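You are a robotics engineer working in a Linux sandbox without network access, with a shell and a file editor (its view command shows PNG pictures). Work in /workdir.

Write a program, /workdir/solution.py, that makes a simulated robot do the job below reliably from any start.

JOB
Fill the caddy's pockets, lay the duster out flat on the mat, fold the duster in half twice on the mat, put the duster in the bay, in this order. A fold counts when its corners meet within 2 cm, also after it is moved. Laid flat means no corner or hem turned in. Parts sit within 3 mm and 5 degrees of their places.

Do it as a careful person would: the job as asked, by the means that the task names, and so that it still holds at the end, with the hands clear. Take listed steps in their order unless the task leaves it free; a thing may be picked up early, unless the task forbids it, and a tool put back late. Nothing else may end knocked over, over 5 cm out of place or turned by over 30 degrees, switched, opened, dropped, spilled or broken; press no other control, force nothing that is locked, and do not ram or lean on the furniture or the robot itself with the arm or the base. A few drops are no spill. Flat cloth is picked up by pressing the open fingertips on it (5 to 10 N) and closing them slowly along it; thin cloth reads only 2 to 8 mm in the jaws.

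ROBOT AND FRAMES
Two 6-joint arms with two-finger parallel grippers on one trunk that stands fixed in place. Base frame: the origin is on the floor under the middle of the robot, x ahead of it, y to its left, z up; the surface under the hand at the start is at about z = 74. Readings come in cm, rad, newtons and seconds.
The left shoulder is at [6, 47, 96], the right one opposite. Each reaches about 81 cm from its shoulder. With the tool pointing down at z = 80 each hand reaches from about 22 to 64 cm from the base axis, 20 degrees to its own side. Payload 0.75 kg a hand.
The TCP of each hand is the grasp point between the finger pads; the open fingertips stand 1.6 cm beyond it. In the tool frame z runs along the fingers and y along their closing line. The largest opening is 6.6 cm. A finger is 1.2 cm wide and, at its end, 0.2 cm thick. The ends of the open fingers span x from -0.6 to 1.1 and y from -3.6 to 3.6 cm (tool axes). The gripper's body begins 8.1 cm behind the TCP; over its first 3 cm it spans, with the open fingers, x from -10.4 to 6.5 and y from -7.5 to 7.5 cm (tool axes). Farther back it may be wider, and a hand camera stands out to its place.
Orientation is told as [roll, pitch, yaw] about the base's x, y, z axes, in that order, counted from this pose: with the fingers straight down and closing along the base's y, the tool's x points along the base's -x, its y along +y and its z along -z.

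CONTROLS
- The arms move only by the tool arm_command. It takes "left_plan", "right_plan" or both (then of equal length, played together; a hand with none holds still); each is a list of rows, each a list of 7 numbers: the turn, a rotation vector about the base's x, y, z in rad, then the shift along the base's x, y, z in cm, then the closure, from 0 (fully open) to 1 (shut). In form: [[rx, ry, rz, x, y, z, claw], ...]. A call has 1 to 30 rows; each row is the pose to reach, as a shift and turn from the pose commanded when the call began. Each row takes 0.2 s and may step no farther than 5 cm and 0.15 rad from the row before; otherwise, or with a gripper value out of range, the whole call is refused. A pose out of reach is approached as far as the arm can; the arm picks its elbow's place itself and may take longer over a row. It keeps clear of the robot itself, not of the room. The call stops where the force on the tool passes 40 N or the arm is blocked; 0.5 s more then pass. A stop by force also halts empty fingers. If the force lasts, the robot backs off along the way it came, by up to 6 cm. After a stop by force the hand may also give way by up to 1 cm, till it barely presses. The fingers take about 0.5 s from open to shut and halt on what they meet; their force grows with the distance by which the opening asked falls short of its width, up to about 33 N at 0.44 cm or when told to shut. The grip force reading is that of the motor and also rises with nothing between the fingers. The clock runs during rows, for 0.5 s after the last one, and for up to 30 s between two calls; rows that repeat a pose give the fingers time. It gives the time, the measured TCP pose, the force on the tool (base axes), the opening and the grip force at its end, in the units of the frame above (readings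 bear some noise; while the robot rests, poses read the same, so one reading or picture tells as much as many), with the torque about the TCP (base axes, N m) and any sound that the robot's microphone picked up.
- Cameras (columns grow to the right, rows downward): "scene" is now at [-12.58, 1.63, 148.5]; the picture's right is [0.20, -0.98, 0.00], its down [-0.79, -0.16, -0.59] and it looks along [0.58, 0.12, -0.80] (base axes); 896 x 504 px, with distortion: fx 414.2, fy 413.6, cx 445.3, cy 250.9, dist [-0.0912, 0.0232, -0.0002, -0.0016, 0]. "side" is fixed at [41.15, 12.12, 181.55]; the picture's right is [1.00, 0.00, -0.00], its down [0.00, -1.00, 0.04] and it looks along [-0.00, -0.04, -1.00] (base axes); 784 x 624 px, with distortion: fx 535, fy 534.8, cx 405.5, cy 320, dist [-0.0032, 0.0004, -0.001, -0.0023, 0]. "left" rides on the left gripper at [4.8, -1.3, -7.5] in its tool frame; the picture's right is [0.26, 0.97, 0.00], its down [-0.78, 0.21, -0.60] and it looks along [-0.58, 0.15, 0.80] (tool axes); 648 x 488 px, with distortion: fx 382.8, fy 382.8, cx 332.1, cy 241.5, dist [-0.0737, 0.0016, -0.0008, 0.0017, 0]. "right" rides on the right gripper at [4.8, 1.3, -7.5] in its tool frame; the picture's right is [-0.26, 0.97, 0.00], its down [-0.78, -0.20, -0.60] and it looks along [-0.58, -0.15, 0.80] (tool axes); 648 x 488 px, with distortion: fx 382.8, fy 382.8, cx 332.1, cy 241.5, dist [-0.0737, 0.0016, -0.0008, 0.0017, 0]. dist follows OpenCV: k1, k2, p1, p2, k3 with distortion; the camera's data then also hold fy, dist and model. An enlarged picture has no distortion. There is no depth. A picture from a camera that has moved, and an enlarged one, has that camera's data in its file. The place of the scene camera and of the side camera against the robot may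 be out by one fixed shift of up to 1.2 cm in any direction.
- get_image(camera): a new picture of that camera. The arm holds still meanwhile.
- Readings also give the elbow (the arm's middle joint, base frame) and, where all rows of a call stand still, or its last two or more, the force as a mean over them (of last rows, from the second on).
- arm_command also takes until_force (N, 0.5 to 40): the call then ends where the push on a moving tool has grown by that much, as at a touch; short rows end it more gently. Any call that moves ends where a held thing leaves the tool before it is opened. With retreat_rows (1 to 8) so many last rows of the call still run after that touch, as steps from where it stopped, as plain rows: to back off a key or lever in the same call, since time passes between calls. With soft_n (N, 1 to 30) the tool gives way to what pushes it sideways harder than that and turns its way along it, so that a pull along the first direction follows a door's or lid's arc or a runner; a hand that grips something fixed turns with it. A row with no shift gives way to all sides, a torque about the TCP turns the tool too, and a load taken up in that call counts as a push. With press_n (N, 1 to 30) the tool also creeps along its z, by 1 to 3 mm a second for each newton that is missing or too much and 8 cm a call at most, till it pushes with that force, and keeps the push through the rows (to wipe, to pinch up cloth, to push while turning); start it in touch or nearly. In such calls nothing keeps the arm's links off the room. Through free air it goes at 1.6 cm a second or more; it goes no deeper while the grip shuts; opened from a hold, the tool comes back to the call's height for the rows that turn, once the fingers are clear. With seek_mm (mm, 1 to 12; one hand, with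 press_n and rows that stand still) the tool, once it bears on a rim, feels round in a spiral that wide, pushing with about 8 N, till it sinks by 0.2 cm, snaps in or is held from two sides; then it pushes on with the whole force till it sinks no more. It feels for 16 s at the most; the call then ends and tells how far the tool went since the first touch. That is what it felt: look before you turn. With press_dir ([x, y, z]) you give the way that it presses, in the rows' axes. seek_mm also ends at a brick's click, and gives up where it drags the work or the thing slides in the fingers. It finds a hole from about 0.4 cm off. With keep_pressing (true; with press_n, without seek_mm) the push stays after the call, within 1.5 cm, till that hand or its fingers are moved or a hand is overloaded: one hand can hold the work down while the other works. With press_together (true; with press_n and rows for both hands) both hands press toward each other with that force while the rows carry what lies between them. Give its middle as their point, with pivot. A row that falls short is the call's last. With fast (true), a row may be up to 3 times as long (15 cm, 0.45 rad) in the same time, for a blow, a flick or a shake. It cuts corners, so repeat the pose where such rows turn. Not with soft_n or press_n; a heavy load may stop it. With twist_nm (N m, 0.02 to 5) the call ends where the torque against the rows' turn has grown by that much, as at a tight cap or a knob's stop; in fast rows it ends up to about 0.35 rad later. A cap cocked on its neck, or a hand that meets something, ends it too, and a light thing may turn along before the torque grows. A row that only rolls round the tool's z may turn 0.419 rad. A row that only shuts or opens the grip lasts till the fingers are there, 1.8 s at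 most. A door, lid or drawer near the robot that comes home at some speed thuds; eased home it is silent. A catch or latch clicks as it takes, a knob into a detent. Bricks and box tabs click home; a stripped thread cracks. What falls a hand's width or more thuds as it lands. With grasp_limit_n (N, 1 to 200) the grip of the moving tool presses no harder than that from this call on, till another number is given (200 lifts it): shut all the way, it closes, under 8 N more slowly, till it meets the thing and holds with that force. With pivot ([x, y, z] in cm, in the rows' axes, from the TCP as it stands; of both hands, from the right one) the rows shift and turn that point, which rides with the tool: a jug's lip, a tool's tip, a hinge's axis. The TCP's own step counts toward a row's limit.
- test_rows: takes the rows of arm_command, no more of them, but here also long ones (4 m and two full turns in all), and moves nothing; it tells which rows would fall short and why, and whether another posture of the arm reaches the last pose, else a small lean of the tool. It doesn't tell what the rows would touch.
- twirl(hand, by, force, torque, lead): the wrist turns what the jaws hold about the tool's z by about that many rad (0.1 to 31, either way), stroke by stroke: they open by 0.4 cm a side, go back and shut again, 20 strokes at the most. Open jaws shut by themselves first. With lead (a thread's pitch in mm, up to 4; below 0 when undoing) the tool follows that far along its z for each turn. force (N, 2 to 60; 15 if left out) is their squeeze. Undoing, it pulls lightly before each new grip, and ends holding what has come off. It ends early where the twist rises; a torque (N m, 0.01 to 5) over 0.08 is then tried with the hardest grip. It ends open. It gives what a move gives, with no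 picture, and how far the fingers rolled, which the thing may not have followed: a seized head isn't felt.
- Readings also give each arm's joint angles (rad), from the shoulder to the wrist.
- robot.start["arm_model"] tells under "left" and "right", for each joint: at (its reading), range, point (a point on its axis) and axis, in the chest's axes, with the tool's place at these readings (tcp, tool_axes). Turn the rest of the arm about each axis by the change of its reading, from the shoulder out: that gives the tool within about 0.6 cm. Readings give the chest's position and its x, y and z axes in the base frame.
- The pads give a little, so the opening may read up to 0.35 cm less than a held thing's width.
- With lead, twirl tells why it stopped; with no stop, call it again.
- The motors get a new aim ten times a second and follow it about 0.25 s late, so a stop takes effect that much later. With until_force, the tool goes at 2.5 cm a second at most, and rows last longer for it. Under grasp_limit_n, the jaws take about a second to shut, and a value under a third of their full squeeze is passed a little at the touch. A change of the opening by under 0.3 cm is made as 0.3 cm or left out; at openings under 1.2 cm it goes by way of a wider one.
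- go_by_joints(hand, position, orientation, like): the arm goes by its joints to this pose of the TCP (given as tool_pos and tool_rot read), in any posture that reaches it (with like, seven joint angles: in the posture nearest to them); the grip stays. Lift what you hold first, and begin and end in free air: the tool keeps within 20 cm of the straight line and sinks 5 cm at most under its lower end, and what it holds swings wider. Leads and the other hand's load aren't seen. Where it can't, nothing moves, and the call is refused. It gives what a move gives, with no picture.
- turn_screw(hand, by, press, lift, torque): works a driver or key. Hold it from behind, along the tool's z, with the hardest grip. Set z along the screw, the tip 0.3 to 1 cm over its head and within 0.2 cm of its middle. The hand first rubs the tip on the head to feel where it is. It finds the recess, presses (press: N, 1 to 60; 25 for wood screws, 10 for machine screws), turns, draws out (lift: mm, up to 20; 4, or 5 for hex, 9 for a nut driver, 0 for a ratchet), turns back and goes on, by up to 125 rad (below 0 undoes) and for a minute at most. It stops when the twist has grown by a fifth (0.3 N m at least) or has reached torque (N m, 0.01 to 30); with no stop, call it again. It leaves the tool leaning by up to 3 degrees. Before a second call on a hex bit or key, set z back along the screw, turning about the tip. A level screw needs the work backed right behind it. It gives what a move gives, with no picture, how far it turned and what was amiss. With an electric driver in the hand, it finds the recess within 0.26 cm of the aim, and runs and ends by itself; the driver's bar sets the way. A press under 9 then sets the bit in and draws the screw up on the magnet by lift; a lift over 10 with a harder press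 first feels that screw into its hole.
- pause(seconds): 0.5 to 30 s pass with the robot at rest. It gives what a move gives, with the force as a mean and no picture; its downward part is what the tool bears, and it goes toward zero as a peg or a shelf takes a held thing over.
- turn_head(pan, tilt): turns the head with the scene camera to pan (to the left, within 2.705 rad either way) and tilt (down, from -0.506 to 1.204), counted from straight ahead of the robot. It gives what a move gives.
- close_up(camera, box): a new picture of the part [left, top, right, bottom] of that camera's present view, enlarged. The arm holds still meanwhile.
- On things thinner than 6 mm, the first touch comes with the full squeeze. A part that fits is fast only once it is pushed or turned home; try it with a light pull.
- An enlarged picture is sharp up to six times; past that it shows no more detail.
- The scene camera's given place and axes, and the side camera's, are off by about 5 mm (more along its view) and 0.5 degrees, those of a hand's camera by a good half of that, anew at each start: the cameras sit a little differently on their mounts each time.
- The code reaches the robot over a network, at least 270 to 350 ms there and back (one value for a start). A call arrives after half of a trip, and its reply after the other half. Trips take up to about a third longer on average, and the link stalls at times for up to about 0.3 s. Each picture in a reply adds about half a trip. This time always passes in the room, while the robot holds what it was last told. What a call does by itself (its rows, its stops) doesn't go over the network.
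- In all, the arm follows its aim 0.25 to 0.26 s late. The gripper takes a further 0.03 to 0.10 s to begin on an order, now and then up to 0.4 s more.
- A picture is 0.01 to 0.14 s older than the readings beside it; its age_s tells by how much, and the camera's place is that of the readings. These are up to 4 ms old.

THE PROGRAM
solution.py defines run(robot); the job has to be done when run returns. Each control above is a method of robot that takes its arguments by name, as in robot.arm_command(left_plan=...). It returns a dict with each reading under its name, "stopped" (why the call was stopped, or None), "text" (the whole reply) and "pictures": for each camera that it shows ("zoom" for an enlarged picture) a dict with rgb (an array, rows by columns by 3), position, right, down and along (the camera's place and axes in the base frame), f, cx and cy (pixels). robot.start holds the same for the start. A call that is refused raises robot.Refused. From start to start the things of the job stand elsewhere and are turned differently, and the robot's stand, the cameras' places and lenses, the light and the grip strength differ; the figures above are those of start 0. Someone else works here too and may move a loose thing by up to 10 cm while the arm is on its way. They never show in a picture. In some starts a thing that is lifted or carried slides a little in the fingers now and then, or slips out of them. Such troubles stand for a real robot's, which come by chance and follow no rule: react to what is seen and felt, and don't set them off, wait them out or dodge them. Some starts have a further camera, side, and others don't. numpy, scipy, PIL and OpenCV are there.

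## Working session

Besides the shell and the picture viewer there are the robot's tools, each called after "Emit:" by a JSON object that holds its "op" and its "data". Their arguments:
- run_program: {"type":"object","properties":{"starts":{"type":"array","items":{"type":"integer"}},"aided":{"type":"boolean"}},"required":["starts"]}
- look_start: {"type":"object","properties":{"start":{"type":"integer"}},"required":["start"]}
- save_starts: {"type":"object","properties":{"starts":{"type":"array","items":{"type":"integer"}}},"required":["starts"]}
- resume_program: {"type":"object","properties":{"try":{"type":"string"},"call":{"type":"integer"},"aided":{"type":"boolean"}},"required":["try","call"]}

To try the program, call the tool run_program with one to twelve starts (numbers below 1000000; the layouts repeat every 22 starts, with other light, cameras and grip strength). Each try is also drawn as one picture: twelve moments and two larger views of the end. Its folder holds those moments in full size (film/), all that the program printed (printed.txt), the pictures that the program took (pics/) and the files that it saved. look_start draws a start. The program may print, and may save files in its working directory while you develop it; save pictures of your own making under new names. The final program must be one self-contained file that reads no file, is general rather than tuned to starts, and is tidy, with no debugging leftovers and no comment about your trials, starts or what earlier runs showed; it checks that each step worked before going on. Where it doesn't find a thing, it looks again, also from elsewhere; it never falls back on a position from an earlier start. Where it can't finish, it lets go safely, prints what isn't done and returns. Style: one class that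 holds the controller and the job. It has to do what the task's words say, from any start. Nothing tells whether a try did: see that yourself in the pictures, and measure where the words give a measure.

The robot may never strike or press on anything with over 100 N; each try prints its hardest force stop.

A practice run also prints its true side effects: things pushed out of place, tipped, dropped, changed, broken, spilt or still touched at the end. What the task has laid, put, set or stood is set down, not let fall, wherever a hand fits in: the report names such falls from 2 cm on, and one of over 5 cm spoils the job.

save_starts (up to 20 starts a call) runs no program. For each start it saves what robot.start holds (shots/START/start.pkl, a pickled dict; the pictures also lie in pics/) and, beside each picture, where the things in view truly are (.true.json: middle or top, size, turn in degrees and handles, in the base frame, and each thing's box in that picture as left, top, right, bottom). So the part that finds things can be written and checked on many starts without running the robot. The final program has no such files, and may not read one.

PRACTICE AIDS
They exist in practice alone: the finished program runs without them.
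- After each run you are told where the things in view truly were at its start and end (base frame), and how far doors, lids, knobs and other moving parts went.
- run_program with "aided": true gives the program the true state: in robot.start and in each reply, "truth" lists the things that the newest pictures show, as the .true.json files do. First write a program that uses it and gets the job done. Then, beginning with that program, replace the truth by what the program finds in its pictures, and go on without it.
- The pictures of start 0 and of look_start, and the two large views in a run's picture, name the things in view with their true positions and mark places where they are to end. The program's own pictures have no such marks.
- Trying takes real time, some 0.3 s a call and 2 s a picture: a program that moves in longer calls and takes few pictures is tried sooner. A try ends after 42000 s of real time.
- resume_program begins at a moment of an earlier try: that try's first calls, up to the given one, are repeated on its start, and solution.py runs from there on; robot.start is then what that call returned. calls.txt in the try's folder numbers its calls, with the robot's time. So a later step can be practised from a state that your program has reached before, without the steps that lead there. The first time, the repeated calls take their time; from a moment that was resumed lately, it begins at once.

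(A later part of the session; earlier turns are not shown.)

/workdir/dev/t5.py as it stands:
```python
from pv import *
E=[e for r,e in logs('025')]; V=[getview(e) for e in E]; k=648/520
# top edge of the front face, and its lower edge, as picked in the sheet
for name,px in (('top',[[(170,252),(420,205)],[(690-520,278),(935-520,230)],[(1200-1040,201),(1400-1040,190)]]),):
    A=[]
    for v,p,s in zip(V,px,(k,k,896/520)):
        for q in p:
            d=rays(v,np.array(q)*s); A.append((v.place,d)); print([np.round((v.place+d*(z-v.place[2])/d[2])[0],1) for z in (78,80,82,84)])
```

View /workdir/v/s.png

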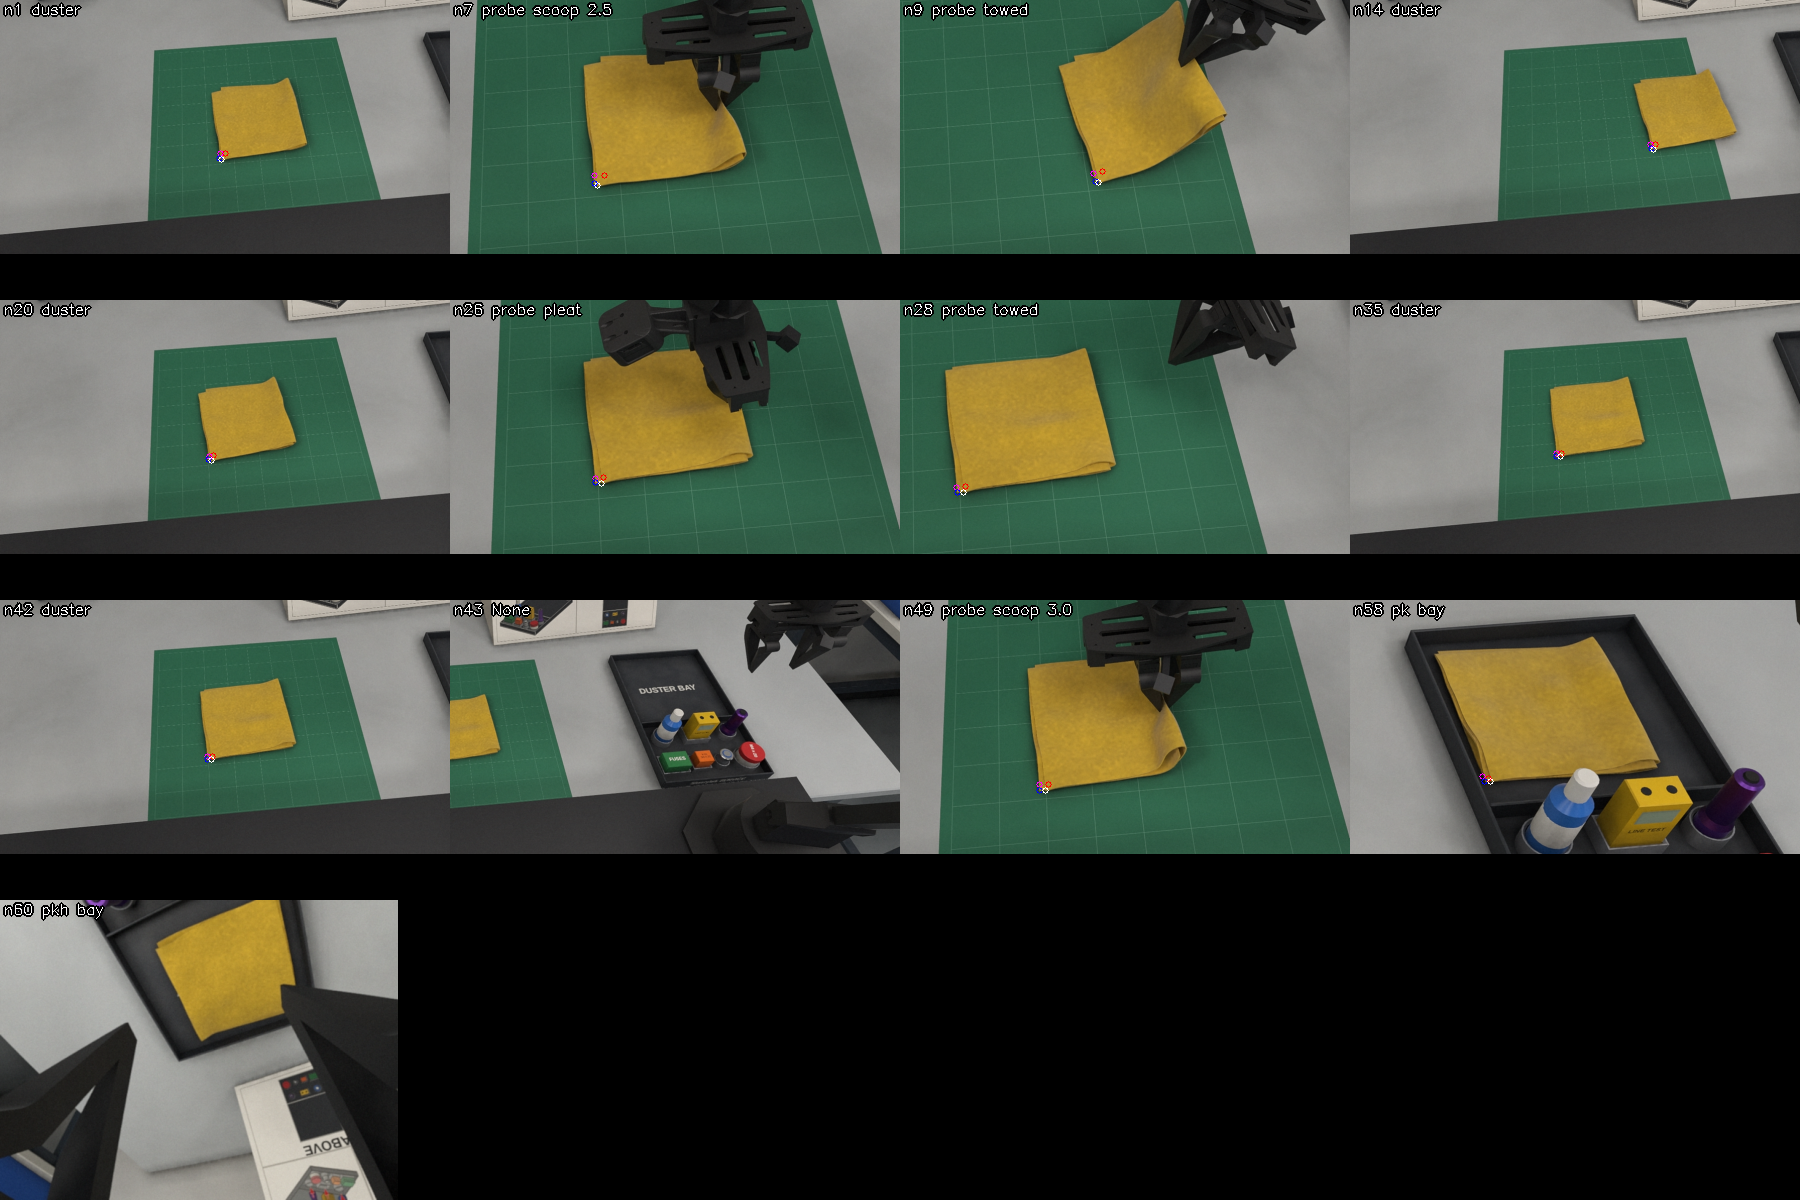

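```bash
cd /workdir; cp src/f_duster.py dev/f_078.py; cat src/e_caddy.py
```

```text
    # ------------------------------------------------------------ finding the parts

    def pocket_pose(self, part):
        return placed(self.caddy, [*part.pocket, FLOOR]), self.caddy[1]

    def is_seated(self, part):
        if part.name not in self.found:
            return False
        away, angle = mismatch(part, self.found[part.name], self.pocket_pose(part))
        return away < 0.45 and angle < 0.09

    def locate_caddy(self):
        """Find the caddy with the scene camera. The picture that shows it, or None."""
        for half in ([25, 26], [32, 50]):
            view = self.scene(np.vstack([at_height(square(self.mat.centre + [-1, -36], half), z) for z in (0, 9)]))
            fit = fit_caddy(view, self.caddy, 0.6) if self.caddy else None
            if fit is None or fit.quality < 0.4:
                fit = find_caddy(view, self.mat)
            if fit.quality > 0.3:
                self.caddy = fit.pose
                return view
        return None

    def recognise(self, view, hints):
        """Look in a picture for the missing parts: in their pockets, at their hints, standing, or fallen."""
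        for part in (part for part in PARTS if part.name not in self.found):
            best = fit_part(view, part, self.pocket_pose(part), 0.5, sunk=RIM)
            if part.name in hints:
                best = preferring(best, fit_part(view, part, hints[part.name], 0.8))
            expected = best
            for fallen in (False, True):
                if best.quality < 0.5:
                    best = preferring(best, find_part(view, part, self.mat, fallen))
            if best.quality < 0.4:
                best = preferring(best, fit_part(view, part, best.pose, 1.0, LOOSE))
            if best.quality > (0.3 if best is expected else 0.42):
                self.found[part.name] = best.pose
            elif best.quality > 0.25:
                hints.setdefault(part.name, best.pose)

    def viewpoint(self, hand, spot):
        """A pose from which the hand's camera has a free view of a spot on the bench, or None."""
        arm = self.arms[hand]
        for lean in sorted(np.arange(-0.6, 0.8, 0.1), key=abs):
            axes = tool_axes(heading(spot[:2] - arm.shoulder[:2]), lean)
            place = at_height(spot, 2.0) - axes @ (HAND_CAMERA + [-9, 0, 29])
            if place[2] > TABLE + 14 and reaches(arm, place, axes) and self.is_clear(place, axes, FULL_GAP):
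                return place, axes
        return None

    def survey(self):
        """Find the caddy and the parts, with the hand's camera where the scene camera leaves a doubt."""
        view = self.locate_caddy()
        if view is None:
            return False
        hints, self.found = self.found, {}
        self.recognise(view, hints)
        hints.update({name: self.found.pop(name) for name in self.doubted if name in self.found})
        self.doubted.clear()
        spots = [pose[0] for name, pose in hints.items() if name not in self.found]
        spots += [self.mat.centre + [x, y] for y in (-26, -54, 2) for x in (-18, -6, 6, 17)]
        if len(self.found) < len(PARTS):
            for pose in filter(None, (self.viewpoint(RIGHT, spot) for spot in spots)):
                self.move(RIGHT, *pose, FULL_GAP, speed=22, rest=3)
                self.recognise(self.glance(RIGHT), hints)
                if len(self.found) == len(PARTS):
                    break
            self.park(RIGHT)
        return True

    # ------------------------------------------------------------ planning

    def blocks(self, besides=None):
        """All that stands on the bench, as blocks (pose, half widths, height)."""
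        parts = [part for part in PARTS if part.name in self.found and part is not besides]
        return [(self.found[part.name], part.half, part.height) for part in parts] + caddy_blocks(self.caddy)

    def room(self, pose, gap, blocks):
        """How far the gripper keeps from the blocks; below zero where it can't be at all."""
        points = body(*pose, gap)
        return clearance(points, blocks) if self.is_clear(*pose, gap) and points[:, 2].min() > TABLE + 0.1 else -1.0

    def pose_cost(self, hand, pose, gap, blocks):
        """How awkward a pose is for the arm and among the blocks; infinite if it won't do."""
        arm = self.arms[hand]
        room = self.room(pose, gap, blocks) if reaches(arm, *pose, 1.5) else -1.0
        if room < 0.15 or not reaches(arm, pose[0] + 3 * UP, pose[1]):
            return np.inf
        stretch = norm(pose[0] - arm.hand * pose[1][:, 2] - arm.shoulder)
        return (np.arccos(np.clip(-pose[1][2, 2], -1, 1)) + 0.6 * max(1.6 - room, 0) ** 2
                + 0.08 * max(stretch - 55, 0) + 0.5 * max(0.6 - inverse(arm, *pose)[4], 0))

    def can_approach(self, hand, pose, gap):
        start = pose[0] + drawn_back(pose), pose[1]
        return reaches(self.arms[hand], *start, 0.5) and self.is_clear(*start, gap)

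    def plan_move(self, hand, part, targets, rim=0.0, skews=(0.0,)):
        """The easiest grip that takes the part from where it is to one of the target poses, or None.

        With skews the fingers may also close askew on a box, and turn it into line.
        """
        blocks, source, best = self.blocks(part), self.found[part.name], None
        for grip, width in grips(part):
            gap = min(width + 2.2, FULL_GAP)
            put, target = min(((self.pose_cost(hand, joined(target, grip), width + 1.0, blocks), target)
                               for target in targets), key=itemgetter(0))
            for spin, skew in product(spins(part), skews if put < np.inf else ()):
                take = joined((spin[0], about_z(skew) @ spin[1]), grip)
                cost = put + 2 * abs(skew) + self.pose_cost(hand, joined(source, take), gap, blocks)
                if cost < (best.cost if best else np.inf) and self.can_approach(hand, joined(source, take), gap):
                    best = Bag(hand=hand, part=part, take=take, grip=grip, width=width, gap=gap, target=target,
                               rim=rim, cost=cost, held=None)
        return best

    def plan_seating(self, part):
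        return self.plan_move(RIGHT, part, [joined(self.pocket_pose(part), spin) for spin in spins(part)], RIM - FLOOR)

    def plan_aside(self, hand, part):
        """A move to a free spot near the right arm: upright if that can be, else turned so that it can."""
        if self.handled[part.name] > 2:
            return None
        spots = self.mat.centre + np.mgrid[-14:13:2.0, -29:-5:2.0].reshape(2, -1).T
        shoulder, pose = self.arms[RIGHT].shoulder[:2], self.found[part.name]
        crowd = cdist(spots, [other[0][:2] for other in self.found.values()]).min(1)
        free = block_distance(within(self.caddy, at_height(spots, 1.0)), CADDY_HALF, CADDY_HEIGHT)
        costs = 0.25 * np.abs(norm(spots - shoulder) - 42) + np.maximum(32 - spots[:, 0], 0) - np.minimum(crowd, 12)
        spots = spots[np.argsort(costs + 100 * ((free < 5) | (crowd < 6)))][:40:8]
        options = [(at_height(spot, 0.0), np.eye(3)) for spot in spots]
        if pose[1][2, 2] < 0.5:
            turned = [about_z(heading(shoulder - spot) - heading(pose[1][:, 2])) @ pose[1] for spot in spots]
            options += [(at_height(spot, pose[0][2] - TABLE) - part.height / 2 * axes[:, 2], axes)
                        for spot, axes in zip(spots, turned)]
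        skews = np.linspace(-0.6, 0.6, 7) if len(part.half) > 1 else (0.0,)
        plans = (self.plan_move(hand, part, [joined(option, spin) for spin in spins(part, option[1][2, 2] > 0.5)],
                                skews=skews) for option in options)
        return next(filter(None, plans), None)

    def plan_next(self, loose):
        """Seat a part, front row first; or else set it, or a part in its way, where it can be gripped."""
        row = [part for part in loose if part.pocket[0] == loose[0].pocket[0]]
        places = [pose[0] for part in row for pose in (self.found[part.name], self.pocket_pose(part))]
        nearness = {part.name: norm(places - self.found[part.name][0]).min() for part in loose[len(row):]}
        others = sorted((part for part in loose if nearness.get(part.name, 99) < 14), key=lambda p: nearness[p.name])
        plans = chain(map(self.plan_seating, row), (self.plan_aside(RIGHT, part) for part in row + others),
                      (self.plan_aside(LEFT, part) for part in row), map(self.plan_seating, loose[len(row):]))
        return next(filter(None, plans), None)

    # ------------------------------------------------------------ moving the parts

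    def ferry(self, hand, path, gap, blocks, load=np.zeros((0, 3))):
        """Go up, across and down into a path, as low as the hand and its load stay clear."""
        start, points = self.goal(hand), np.vstack([hull_of(gap), load])
        for height in np.arange(max(start[0][2], path[0][0][2]), TABLE + 60, 1.0):
            ends = [(np.r_[place[:2], height], axes, gap) for place, axes in (start, path[0])]
            rows = [row[hand] for row in rows_between(self.arms, *({hand: end} for end in ends), 2.0, 0.2, 2)]
            if height > TABLE + 22 or all(self.is_clear(*row) and placed(row, points)[:, 2].min() > TABLE + 2.5
                                          and clearance(placed(row, points), blocks) > 2.5 for row in rows):
                break
        return self.travel({hand: [ends[0][:2], (), ends[1], (), *path]}, speed=16, rest=2)

    def holds_part(self, plan):
        return -0.6 < self.opening(plan.hand) - plan.width < 0.3

    def pick(self, plan):
        """Look at the part from close by, grip it, and note how it sits in the tool. True if it is held."""
        hand, part, source = plan.hand, plan.part, self.found[plan.part.name]
        pose = joined(source, plan.take)
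        back = drawn_back(pose)
        if not self.ferry(hand, [(pose[0] + back, pose[1])], plan.gap, self.blocks()):
            return False
        for share, reach in ((0.45, 1.6), (0.0, 0.8)):
            view = self.glance(hand)
            fit = fit_part(view, part, source, reach)
            if fit.quality < 0.4:
                fit = preferring(fit, fit_part(view, part, source, reach, LOOSE))
            self.note(f"  see {fit.quality:.2f} {fit.pose[0] - source[0]}")
            if fit.quality < 0.25 or norm(fit.pose[0] - source[0]) > reach:
                return False
            source = self.found[part.name] = fit.pose
            if len(part.half) > 1 and source[1][2, 2] < 0.5 and shows_blank_top(view, part, source):
                self.found[part.name] = joined(source, (part.height * UP, about_y(np.pi)))
                return False
            pose = joined(source, plan.take)
            if self.room(pose, plan.gap, self.blocks(part)) < -0.4:
                return False
            if not self.steer(hand, (pose[0] + share * back, pose[1]), speed=10):
                return False
        for _ in range(3):
            miss = self.pose(hand)[0] - pose[0]
            if miss[2] < -0.3:
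                command = self.making_up(hand, pose)
                self.travel({hand: [(command[0] + 0.3 * back, command[1]), (), command]}, speed=8, rest=1)
            elif norm(miss) > 0.2:
                self.steer(hand, pose)
        place, axes = joined(undone(self.pose(hand)), source)
        planned = undone(plan.grip)[1]
        pitch = np.cross(planned[:, 2], axes[:, 2])[1]
        plan.held = place * [1, 0, 1], about_y(pitch) @ planned
        self.move(hand, gap=0.0, rest=2)
        return self.holds_part(plan)

    def check_hold(self, plan, view):
        """See how the part sits in the fingers now, as it may have slid. True while it is held."""
        tool = self.pose(plan.hand)
        pose, closing = joined(tool, plan.held), tool[1][:, 1]
        frame = np.stack([np.cross(closing, pose[1][:, 2]), closing, pose[1][:, 2]], 1)
        fit = preferring(*(fit_part(view, plan.part, pose, 0.5, free, frame) for free in (GRIPPED, SLID)))
        if fit.quality < 0.4:
            starts = [(pose[0] - drop * UP, turn(swing * closing) @ pose[1])
                      for drop in (0, 0.8, 1.6) for swing in (-0.2, 0, 0.2)]
            fit = preferring(fit, max((fit_part(view, plan.part, start, 0.8, SLID, frame) for start in starts), key=QUALITY))
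        self.note(f"  held {fit.quality:.2f} {(fit.pose[0] - pose[0]) @ frame} {np.degrees(turn_of(fit.pose[1] @ pose[1].T) @ frame)[1]:.1f}")
        if fit.quality > 0.3:
            plan.held = joined(undone(tool), fit.pose)
        return self.holds_part(plan)

    def line_up(self, plan, target):
        """Bring the held part to a pose in free air. How far its foot was off to the side at first."""
        hand, misses = plan.hand, []
        for _ in range(4):
            now = joined(self.pose(hand), plan.held)
            misses.append(norm((now[0] - target[0])[:2]))
            self.note(f"    miss {now[0] - target[0]} {np.degrees(turn_of(now[1] @ target[1].T))}")
            if misses[-1] < 0.09 and abs(now[0][2] - target[0][2]) < 0.25 and mismatch(plan.part, now, target)[1] < 0.02:
                break
            command = self.making_up(hand, joined(target, undone(plan.held)))
            self.travel({hand: run_up(self.arms[hand], *command)}, speed=8, rest=1)
        return misses[0]

    def lower(self, plan, height):
        """Sink the held part's foot to this height. How far short of it the foot stays."""
        def short():
            return joined(self.pose(plan.hand), plan.held)[0][2] - height

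        self.shift(plan.hand, -short() * UP, speed=4, rest=1)
        self.note(f"  lower {short():.2f} F {self.state[plan.hand + '_wrist_force']}")
        return short()

    def put(self, plan, target, rim):
        """Carry the held part over its target, line it up by sight, and set it down. True once it stands."""
        hand, caddy, hover = plan.hand, self.caddy, (rim + 0.6) * UP
        place, axes = joined(target, undone(plan.held))
        path, load = run_up(self.arms[hand], place + hover + 1.2 * UP, axes), placed(plan.held, plan.part.points[::7])
        if not self.ferry(hand, path, 0.0, self.blocks(plan.part), load):
            return False
        for nudge in 0.16 * np.array([[0, 0, 0], [0, 0, 0], [1, 0, 0], [-1, 0, 0], [0, 1, 0], [0, -1, 0]]):
            for _ in range(3):
                view = self.glance(hand)
                if not self.check_hold(plan, view):
                    return False
                if rim:
                    fit = max((fit_caddy(view, caddy, reach, LEVEL) for reach in (0.4, 1.0)), key=QUALITY)
                    self.note(f"  caddy {fit.quality:.2f} {fit.pose[0] - caddy[0]}")
                    if fit.quality < 0.14 or norm(fit.pose[0] - caddy[0]) > 1.5:
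                        return False
                    target, caddy = joined(fit.pose, joined(undone(caddy), target)), fit.pose
                if self.line_up(plan, (target[0] + hover + nudge, target[1])) < 0.15 or not rim:
                    break
            fingers = within(plan.held, hull_of(plan.width)[:8])[:, 2].min()
            seat = np.clip(rim - fingers, -0.15, 0.8)
            if not rim or self.lower(plan, target[0][2] + rim - 0.7) < 0.4:
                if self.lower(plan, target[0][2] + seat) < min(0.7, 1.1 - seat):
                    return self.holds_part(plan)
            self.travel({hand: run_up(self.arms[hand], self.goal(hand)[0] + hover + UP, self.goal(hand)[1])}, speed=8)
        return False

    def move_part(self, plan):
        """Carry out a plan. A part that can't be put in its place goes back to where it was."""
        hand, part = plan.hand, plan.part
        self.handled[part.name] += not plan.rim
        if self.pick(plan):
            source = joined(self.pose(hand), plan.held)
            if self.put(plan, plan.target, plan.rim):
                self.found[part.name] = plan.target
            elif self.holds_part(plan):
                self.put(plan, source, 0.0)
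        else:
            self.doubted.add(part.name)
        gaps = (min(plan.width + spare, FULL_GAP) for spare in (2.2, 1.6))
        roomy = (gap for gap in gaps if self.room(self.pose(hand), gap, self.blocks(part)) > 0.2)
        self.move(hand, gap=max(next(roomy, plan.width + 1.0), self.gap[hand]), rest=1)
        self.park(hand)

    def fill_caddy(self):
        """Seat the parts one by one, looking anew before each. True once all sit in their pockets."""
        for _ in range(4 * len(PARTS)):
            if not self.survey():
                return False
            loose = [part for part in PARTS if part.name in self.found and not self.is_seated(part)]
            plan = self.plan_next(loose) if loose else None
            if plan is None:
                break
            self.move_part(plan)
        return all(map(self.is_seated, PARTS))
```

```bash
cd /workdir; sed -n 1,215p src/a_geom.py; cat /tmp/t5.py; cat dev/fake.py
```

```text
"""Fill the service caddy, then lay the duster flat, fold it twice and stow it in the bay.

Lengths are in cm and angles in rad. All places are told in a table frame: the base frame as the
scene camera sees it once that camera has been levelled on the cutting mat. Each arm is calibrated
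into the same frame from its hand camera's pictures of the mat.
"""
from collections import Counter
from functools import lru_cache, partial
from itertools import chain, permutations, product
from operator import attrgetter, itemgetter
from types import SimpleNamespace as Bag

import cv2
import numpy as np
from scipy import ndimage
from scipy.optimize import least_squares
from scipy.spatial.distance import cdist
from scipy.spatial.transform import Rotation

LEFT, RIGHT = "left", "right"
SIDE = {LEFT: 1.0, RIGHT: -1.0}
UP = np.array([0.0, 0.0, 1.0])
TABLE = 74.0
DOWNWARD = np.diag([-1.0, 1.0, -1.0])
FULL_GAP = 6.59
TIP = np.array([0.3, 0.0, 1.65])
HAND_CAMERA = np.array([4.8, 0.0, -7.5])
ROW_TIME = 0.2
MAT_HALF, MAT_CELL = 18.5, 37.0 / 8.5


# ---------------------------------------------------------------- geometry

def turn(vector):
    return cv2.Rodrigues(np.asarray(vector, float))[0]


def turn_of(matrix):
    return Rotation.from_matrix(matrix).as_rotvec()


def about_y(angle):
    c, s = np.cos(angle), np.sin(angle)
    return np.array([[c, 0, s], [0, 1, 0], [-s, 0, c]])


def about_z(angle):
    c, s = np.cos(angle), np.sin(angle)
    return np.array([[c, -s, 0], [s, c, 0], [0, 0, 1]])


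def wrap(angle, period=2 * np.pi):
    return (angle + period / 2) % period - period / 2


def norm(vectors):
    return np.linalg.norm(vectors, axis=-1)


def unit(vectors):
    vectors = np.asarray(vectors, float)
    return vectors / np.maximum(norm(vectors), 1e-9)[..., None]


def heading(vector):
    return float(np.arctan2(vector[1], vector[0]))


def toward(angle):
    return np.array([np.cos(angle), np.sin(angle)])


def across(vectors):
    """The plane vectors turned a quarter to the left."""
    vectors = np.asarray(vectors, float)
    return np.stack([-vectors[..., 1], vectors[..., 0]], -1)


def at_height(points, height):
    """The plane points raised to this height over the table."""
    points = np.asarray(points, float)[..., :2]
    return np.concatenate([points, np.broadcast_to(TABLE + height, points.shape[:-1])[..., None]], -1)


def square(centre, half, yaw=0.0):
    """Corners of a rectangle, counter-clockwise from the one at +x, +y."""
    return np.asarray(centre)[:2] + (np.array([[1, 1], [-1, 1], [-1, -1], [1, -1]]) * half) @ about_z(yaw)[:2, :2].T


def level(vector):
    return np.r_[vector[:2], 0.0]


def tool_axes(yaw, lean=0.0, roll=0.0):
    """A tool that faces yaw and closes across it, with its fingers leaning forward and rolled to the left."""
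    return about_z(yaw) @ turn([roll, 0, 0]) @ about_y(np.pi - lean)


# ---------------------------------------------------------------- kinematics

def arm_shape(model, chest, side):
    """Link lengths of an arm, with room for the errors that the calibration finds."""
    point, tcp = np.array(model["point"]), np.array(model["tcp"])
    upper = point[3] - point[1]
    slope = np.arctan2(upper[:2] @ toward(-side * model["at"][0]), upper[2])
    return Bag(side=side, shoulder=point[1] + chest, upper=norm(upper), crank=slope - model["at"][1],
               fore=norm(point[5] - point[3]), hand=norm(tcp - point[5]),
               limits=np.delete(np.array(model["range"]), 2, 0), errors=np.zeros(15))


def forward(arm, q):
    swing, elbow = about_z(-arm.side * q[0]), q[1] + q[2]
    axes = swing @ about_y(elbow) @ about_z(-arm.side * q[3]) @ about_y(q[4]) @ about_z(-arm.side * q[5])
    wrist = (arm.upper * about_y(q[1] + arm.crank) + arm.fore * about_y(elbow))[:, 2]
    return arm.shoulder + swing @ wrist + arm.hand * axes[:, 2], axes


def inverse(arm, place, axes, spare=1e-3):
    """Joint angles with the elbow up and the wrist bent down; a stretched arm if out of reach."""
    wrist = place - arm.hand * axes[:, 2] - arm.shoulder
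    span = min(norm(wrist), arm.upper + arm.fore - spare)
    slope = np.arctan2(norm(wrist[:2]), wrist[2])
    up = np.arccos(np.clip((arm.upper ** 2 + span ** 2 - arm.fore ** 2) / (2 * arm.upper * span), -1, 1))
    down = np.arccos(np.clip((arm.fore ** 2 + span ** 2 - arm.upper ** 2) / (2 * arm.fore * span), -1, 1))
    rest = (about_z(heading(wrist)) @ about_y(slope + down)).T @ axes
    return np.array([-arm.side * heading(wrist), slope - up - arm.crank, up + down + arm.crank,
                     -arm.side * np.arctan2(rest[1, 2], rest[0, 2]), np.arccos(np.clip(rest[2, 2], -1, 1)),
                     -arm.side * np.arctan2(rest[2, 1], -rest[2, 0])])


def true_pose(arm, place, axes, errors=None):
    """Where the tool really is when the motors read this pose."""
    errors = arm.errors if errors is None else errors
    place, axes = forward(arm, inverse(arm, place, axes) + errors[:6])
    return place + errors[6:9], axes


def motor_pose(arm, place, axes):
    """What the motors must read for the tool to be really at this pose, or as near as the arm reaches."""
    q = inverse(arm, place - arm.errors[6:9], axes, 0.9) - arm.errors[:6]
    return forward(arm, np.clip(q, arm.limits[:, 0] + 0.03, arm.limits[:, 1] - 0.03))


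def reaches(arm, place, axes, spare=1.2, twist=1.9):
    """Whether the arm takes this pose clear of its limits and of a straight wrist."""
    place = place - arm.errors[6:9]
    if norm(place - arm.hand * axes[:, 2] - arm.shoulder) > arm.upper + arm.fore - spare:
        return False
    q = inverse(arm, place, axes) - arm.errors[:6]
    inside = np.all(q > arm.limits[:, 0] + 0.12) and np.all(q < arm.limits[:, 1] - [0.12, 0.06, 0.12, 0.12, 0.12, 0.12])
    return bool(inside and q[4] > 0.25 and abs(q[3]) < twist)


def rows_between(arms, starts, ends, stride, twist, least):
    """Even steps from one (place, axes, gap) of each hand to another, none longer than given.

    The tools go straight, and turn the way that their joints can follow.
    """
    angles = {hand: [inverse(arms[hand], *pose[:2]) for pose in (starts[hand], ends[hand])] for hand in starts}

    def between(hand, part):
        (place, _, gap), (q, end_q) = starts[hand], angles[hand]
        return (place + part * (ends[hand][0] - place), forward(arms[hand], q + part * (end_q - q))[1],
                gap + part * (ends[hand][2] - gap))

    count = least
    for hand in starts:
        axes = [between(hand, part)[1] for part in np.linspace(0, 1, 7)]
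        swing = 6 * max(norm(turn_of(after @ before.T)) for before, after in zip(axes, axes[1:]))
        count = max(count, norm(ends[hand][0] - starts[hand][0]) / stride, swing / twist)
    count = int(np.ceil(count - 1e-6))
    return [{hand: between(hand, part) for hand in starts} for part in np.arange(1, count + 1) / count]


def run_up(arm, place, axes):
    """Waypoints down to a pose that leave each joint running one fixed way, so that its friction repeats."""
    q = inverse(arm, place, axes)
    rise = inverse(arm, place + 1.5 * UP, axes) - q
    return [forward(arm, q + np.where(rise > -1e-3, 1, -1) * np.maximum(np.abs(rise), 0.022)), (), (place, axes)]


@lru_cache(None)
def hull_of(gap):
    """Points on the gripper's outside in the tool frame; the first eight are the finger ends."""
    points = []
    for z in (1.65, 0.8, *np.arange(0.0, -7.1, -1.0)):
        half, thick = min(0.6 + 0.27 * (1.7 - z), 2.4), min(0.25 + 0.52 * (1.7 - z), 4.0)
        points += [[0.3 + x, side * (gap / 2 + y), z] for x in np.linspace(-half, half, 2 if z > 0 else 4)
                   for side in (-1, 1) for y in np.linspace(0, thick, 2 if z > -2 else 3)]
    blocks = [((-2, -0.5, 1, 2.5), np.linspace(-7.5, 7.5, 11), (-8, -11)),
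              ((3.7, 5.1, 6.5), np.linspace(-2.7, 2.7, 5), (-5.6, -7.1, -8.6)),
              (np.linspace(-12, -3.5, 7), np.linspace(-3, 3, 5), (-8, -11.5, -15)),
              ((-4, 0, 4), (-4, 0, 4), (-15, -20, -23))]
    return np.array(points + [[x, y, z] for xs, ys, zs in blocks for x in xs for y in ys for z in zs], float)


def body(place, axes, gap):
    return place + hull_of(gap) @ axes.T


def tip_offset(axes):
    """From the TCP to the point midway between the fingertips' lowest edges."""
    return axes @ (TIP + [0.6 * np.clip(-axes[2, 0] / 0.2, -1, 1), 0, 0])


def tip_pose(spot, axes):
    return spot - tip_offset(axes), axes


# ---------------------------------------------------------------- cameras

def view_of(picture):
    u, _, vt = np.linalg.svd(np.stack([picture["right"], picture["down"], picture["along"]], 1))
    return Bag(rgb=picture["rgb"], axes=u @ vt, place=np.array(picture["position"], float),
               focal=np.array([picture["f"], picture.get("fy", picture["f"])], float),
import sys,importlib; sys.path.insert(0,'/workdir/dev')
from fake import *
m=importlib.import_module(sys.argv[1])
E=loadlog('053_start9'); n=[e['n'] for e in E][1]
j,r,E=fake(getattr(m,sys.argv[2]),9,'053_start9',[n]); m.main(j)
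print(''.join(l.split(']',1)[1][:190].rstrip()+'\n' for l in open('log.txt') if not any(w in l for w in('ERR','saved','quad','LOOK','width','pair'))))
"a kinematic stand-in for the robot, to catch errors in dev code"
import sys; sys.path.insert(0,'/workdir/dev')
from dbg import *
class Fake:
    def __init__(s,n,pics):
        s.start=pickle.load(open(f'/workdir/shots/{n}/start.pkl','rb')); s.st={k:v for k,v in s.start.items() if k!='pictures'}; s.pics=pics; s.rows=0
    def reply(s,**k): return {**s.st,'stopped':None,'text':'','pictures':{},**k}
    def arm_command(s,**k):
        for h in SIDE:
            if h+'_plan' in k:
                P=np.array(k[h+'_plan']); assert len(P)<=30; D=np.diff(np.vstack([np.zeros(7),P]),axis=0); assert norm(D[:,3:6]).max()<5.01
                r=P[-1]; s.st[h+'_tool_pos']=np.array(s.st[h+'_tool_pos'])+r[3:6]
                s.st[h+'_tool_rot']=(Rotation.from_rotvec(r[:3])*Rotation.from_euler('xyz',s.st[h+'_tool_rot'])).as_euler('xyz')
                s.st[h+'_opening']=max(.4,(1-r[6])*FULL_GAP); s.st[h+'_grasp_force']=30
        s.st['t']+=.2*len(P)+.9; return s.reply()
    def pause(s,seconds): return s.reply()
    def turn_head(s,**k): return s.reply()
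    def get_image(s,camera,**k):
        e=s.pics[0]; return s.reply(pictures={camera:{**e['pic'],'rgb':cv2.imread(e['file'])[:,:,::-1].copy()}},truth=list(e['truth'].values()))
    def close_up(s,camera,box):
        r=s.get_image(camera); r['pictures']['zoom']=r['pictures'][camera]; return r
def fake(cls,n,run,calls):
    os.makedirs(f'/tmp/f_start{n}',exist_ok=True); os.chdir(f'/tmp/f_start{n}')
    E={e['n']:e for e in loadlog(run)}; r=Fake(n,[E[calls[0]]]); j=cls(r); e=E[calls[0]]
    j.mat,j.scene_fix,j.arms=e['mat'],e['fix'],e['arms']; j.frame['scene']=pickle.load(open(f'/workdir/cache/{n}.pkl','rb'))[3]; j.plan={}; j.park(L,R_)
    return j,r,E
```

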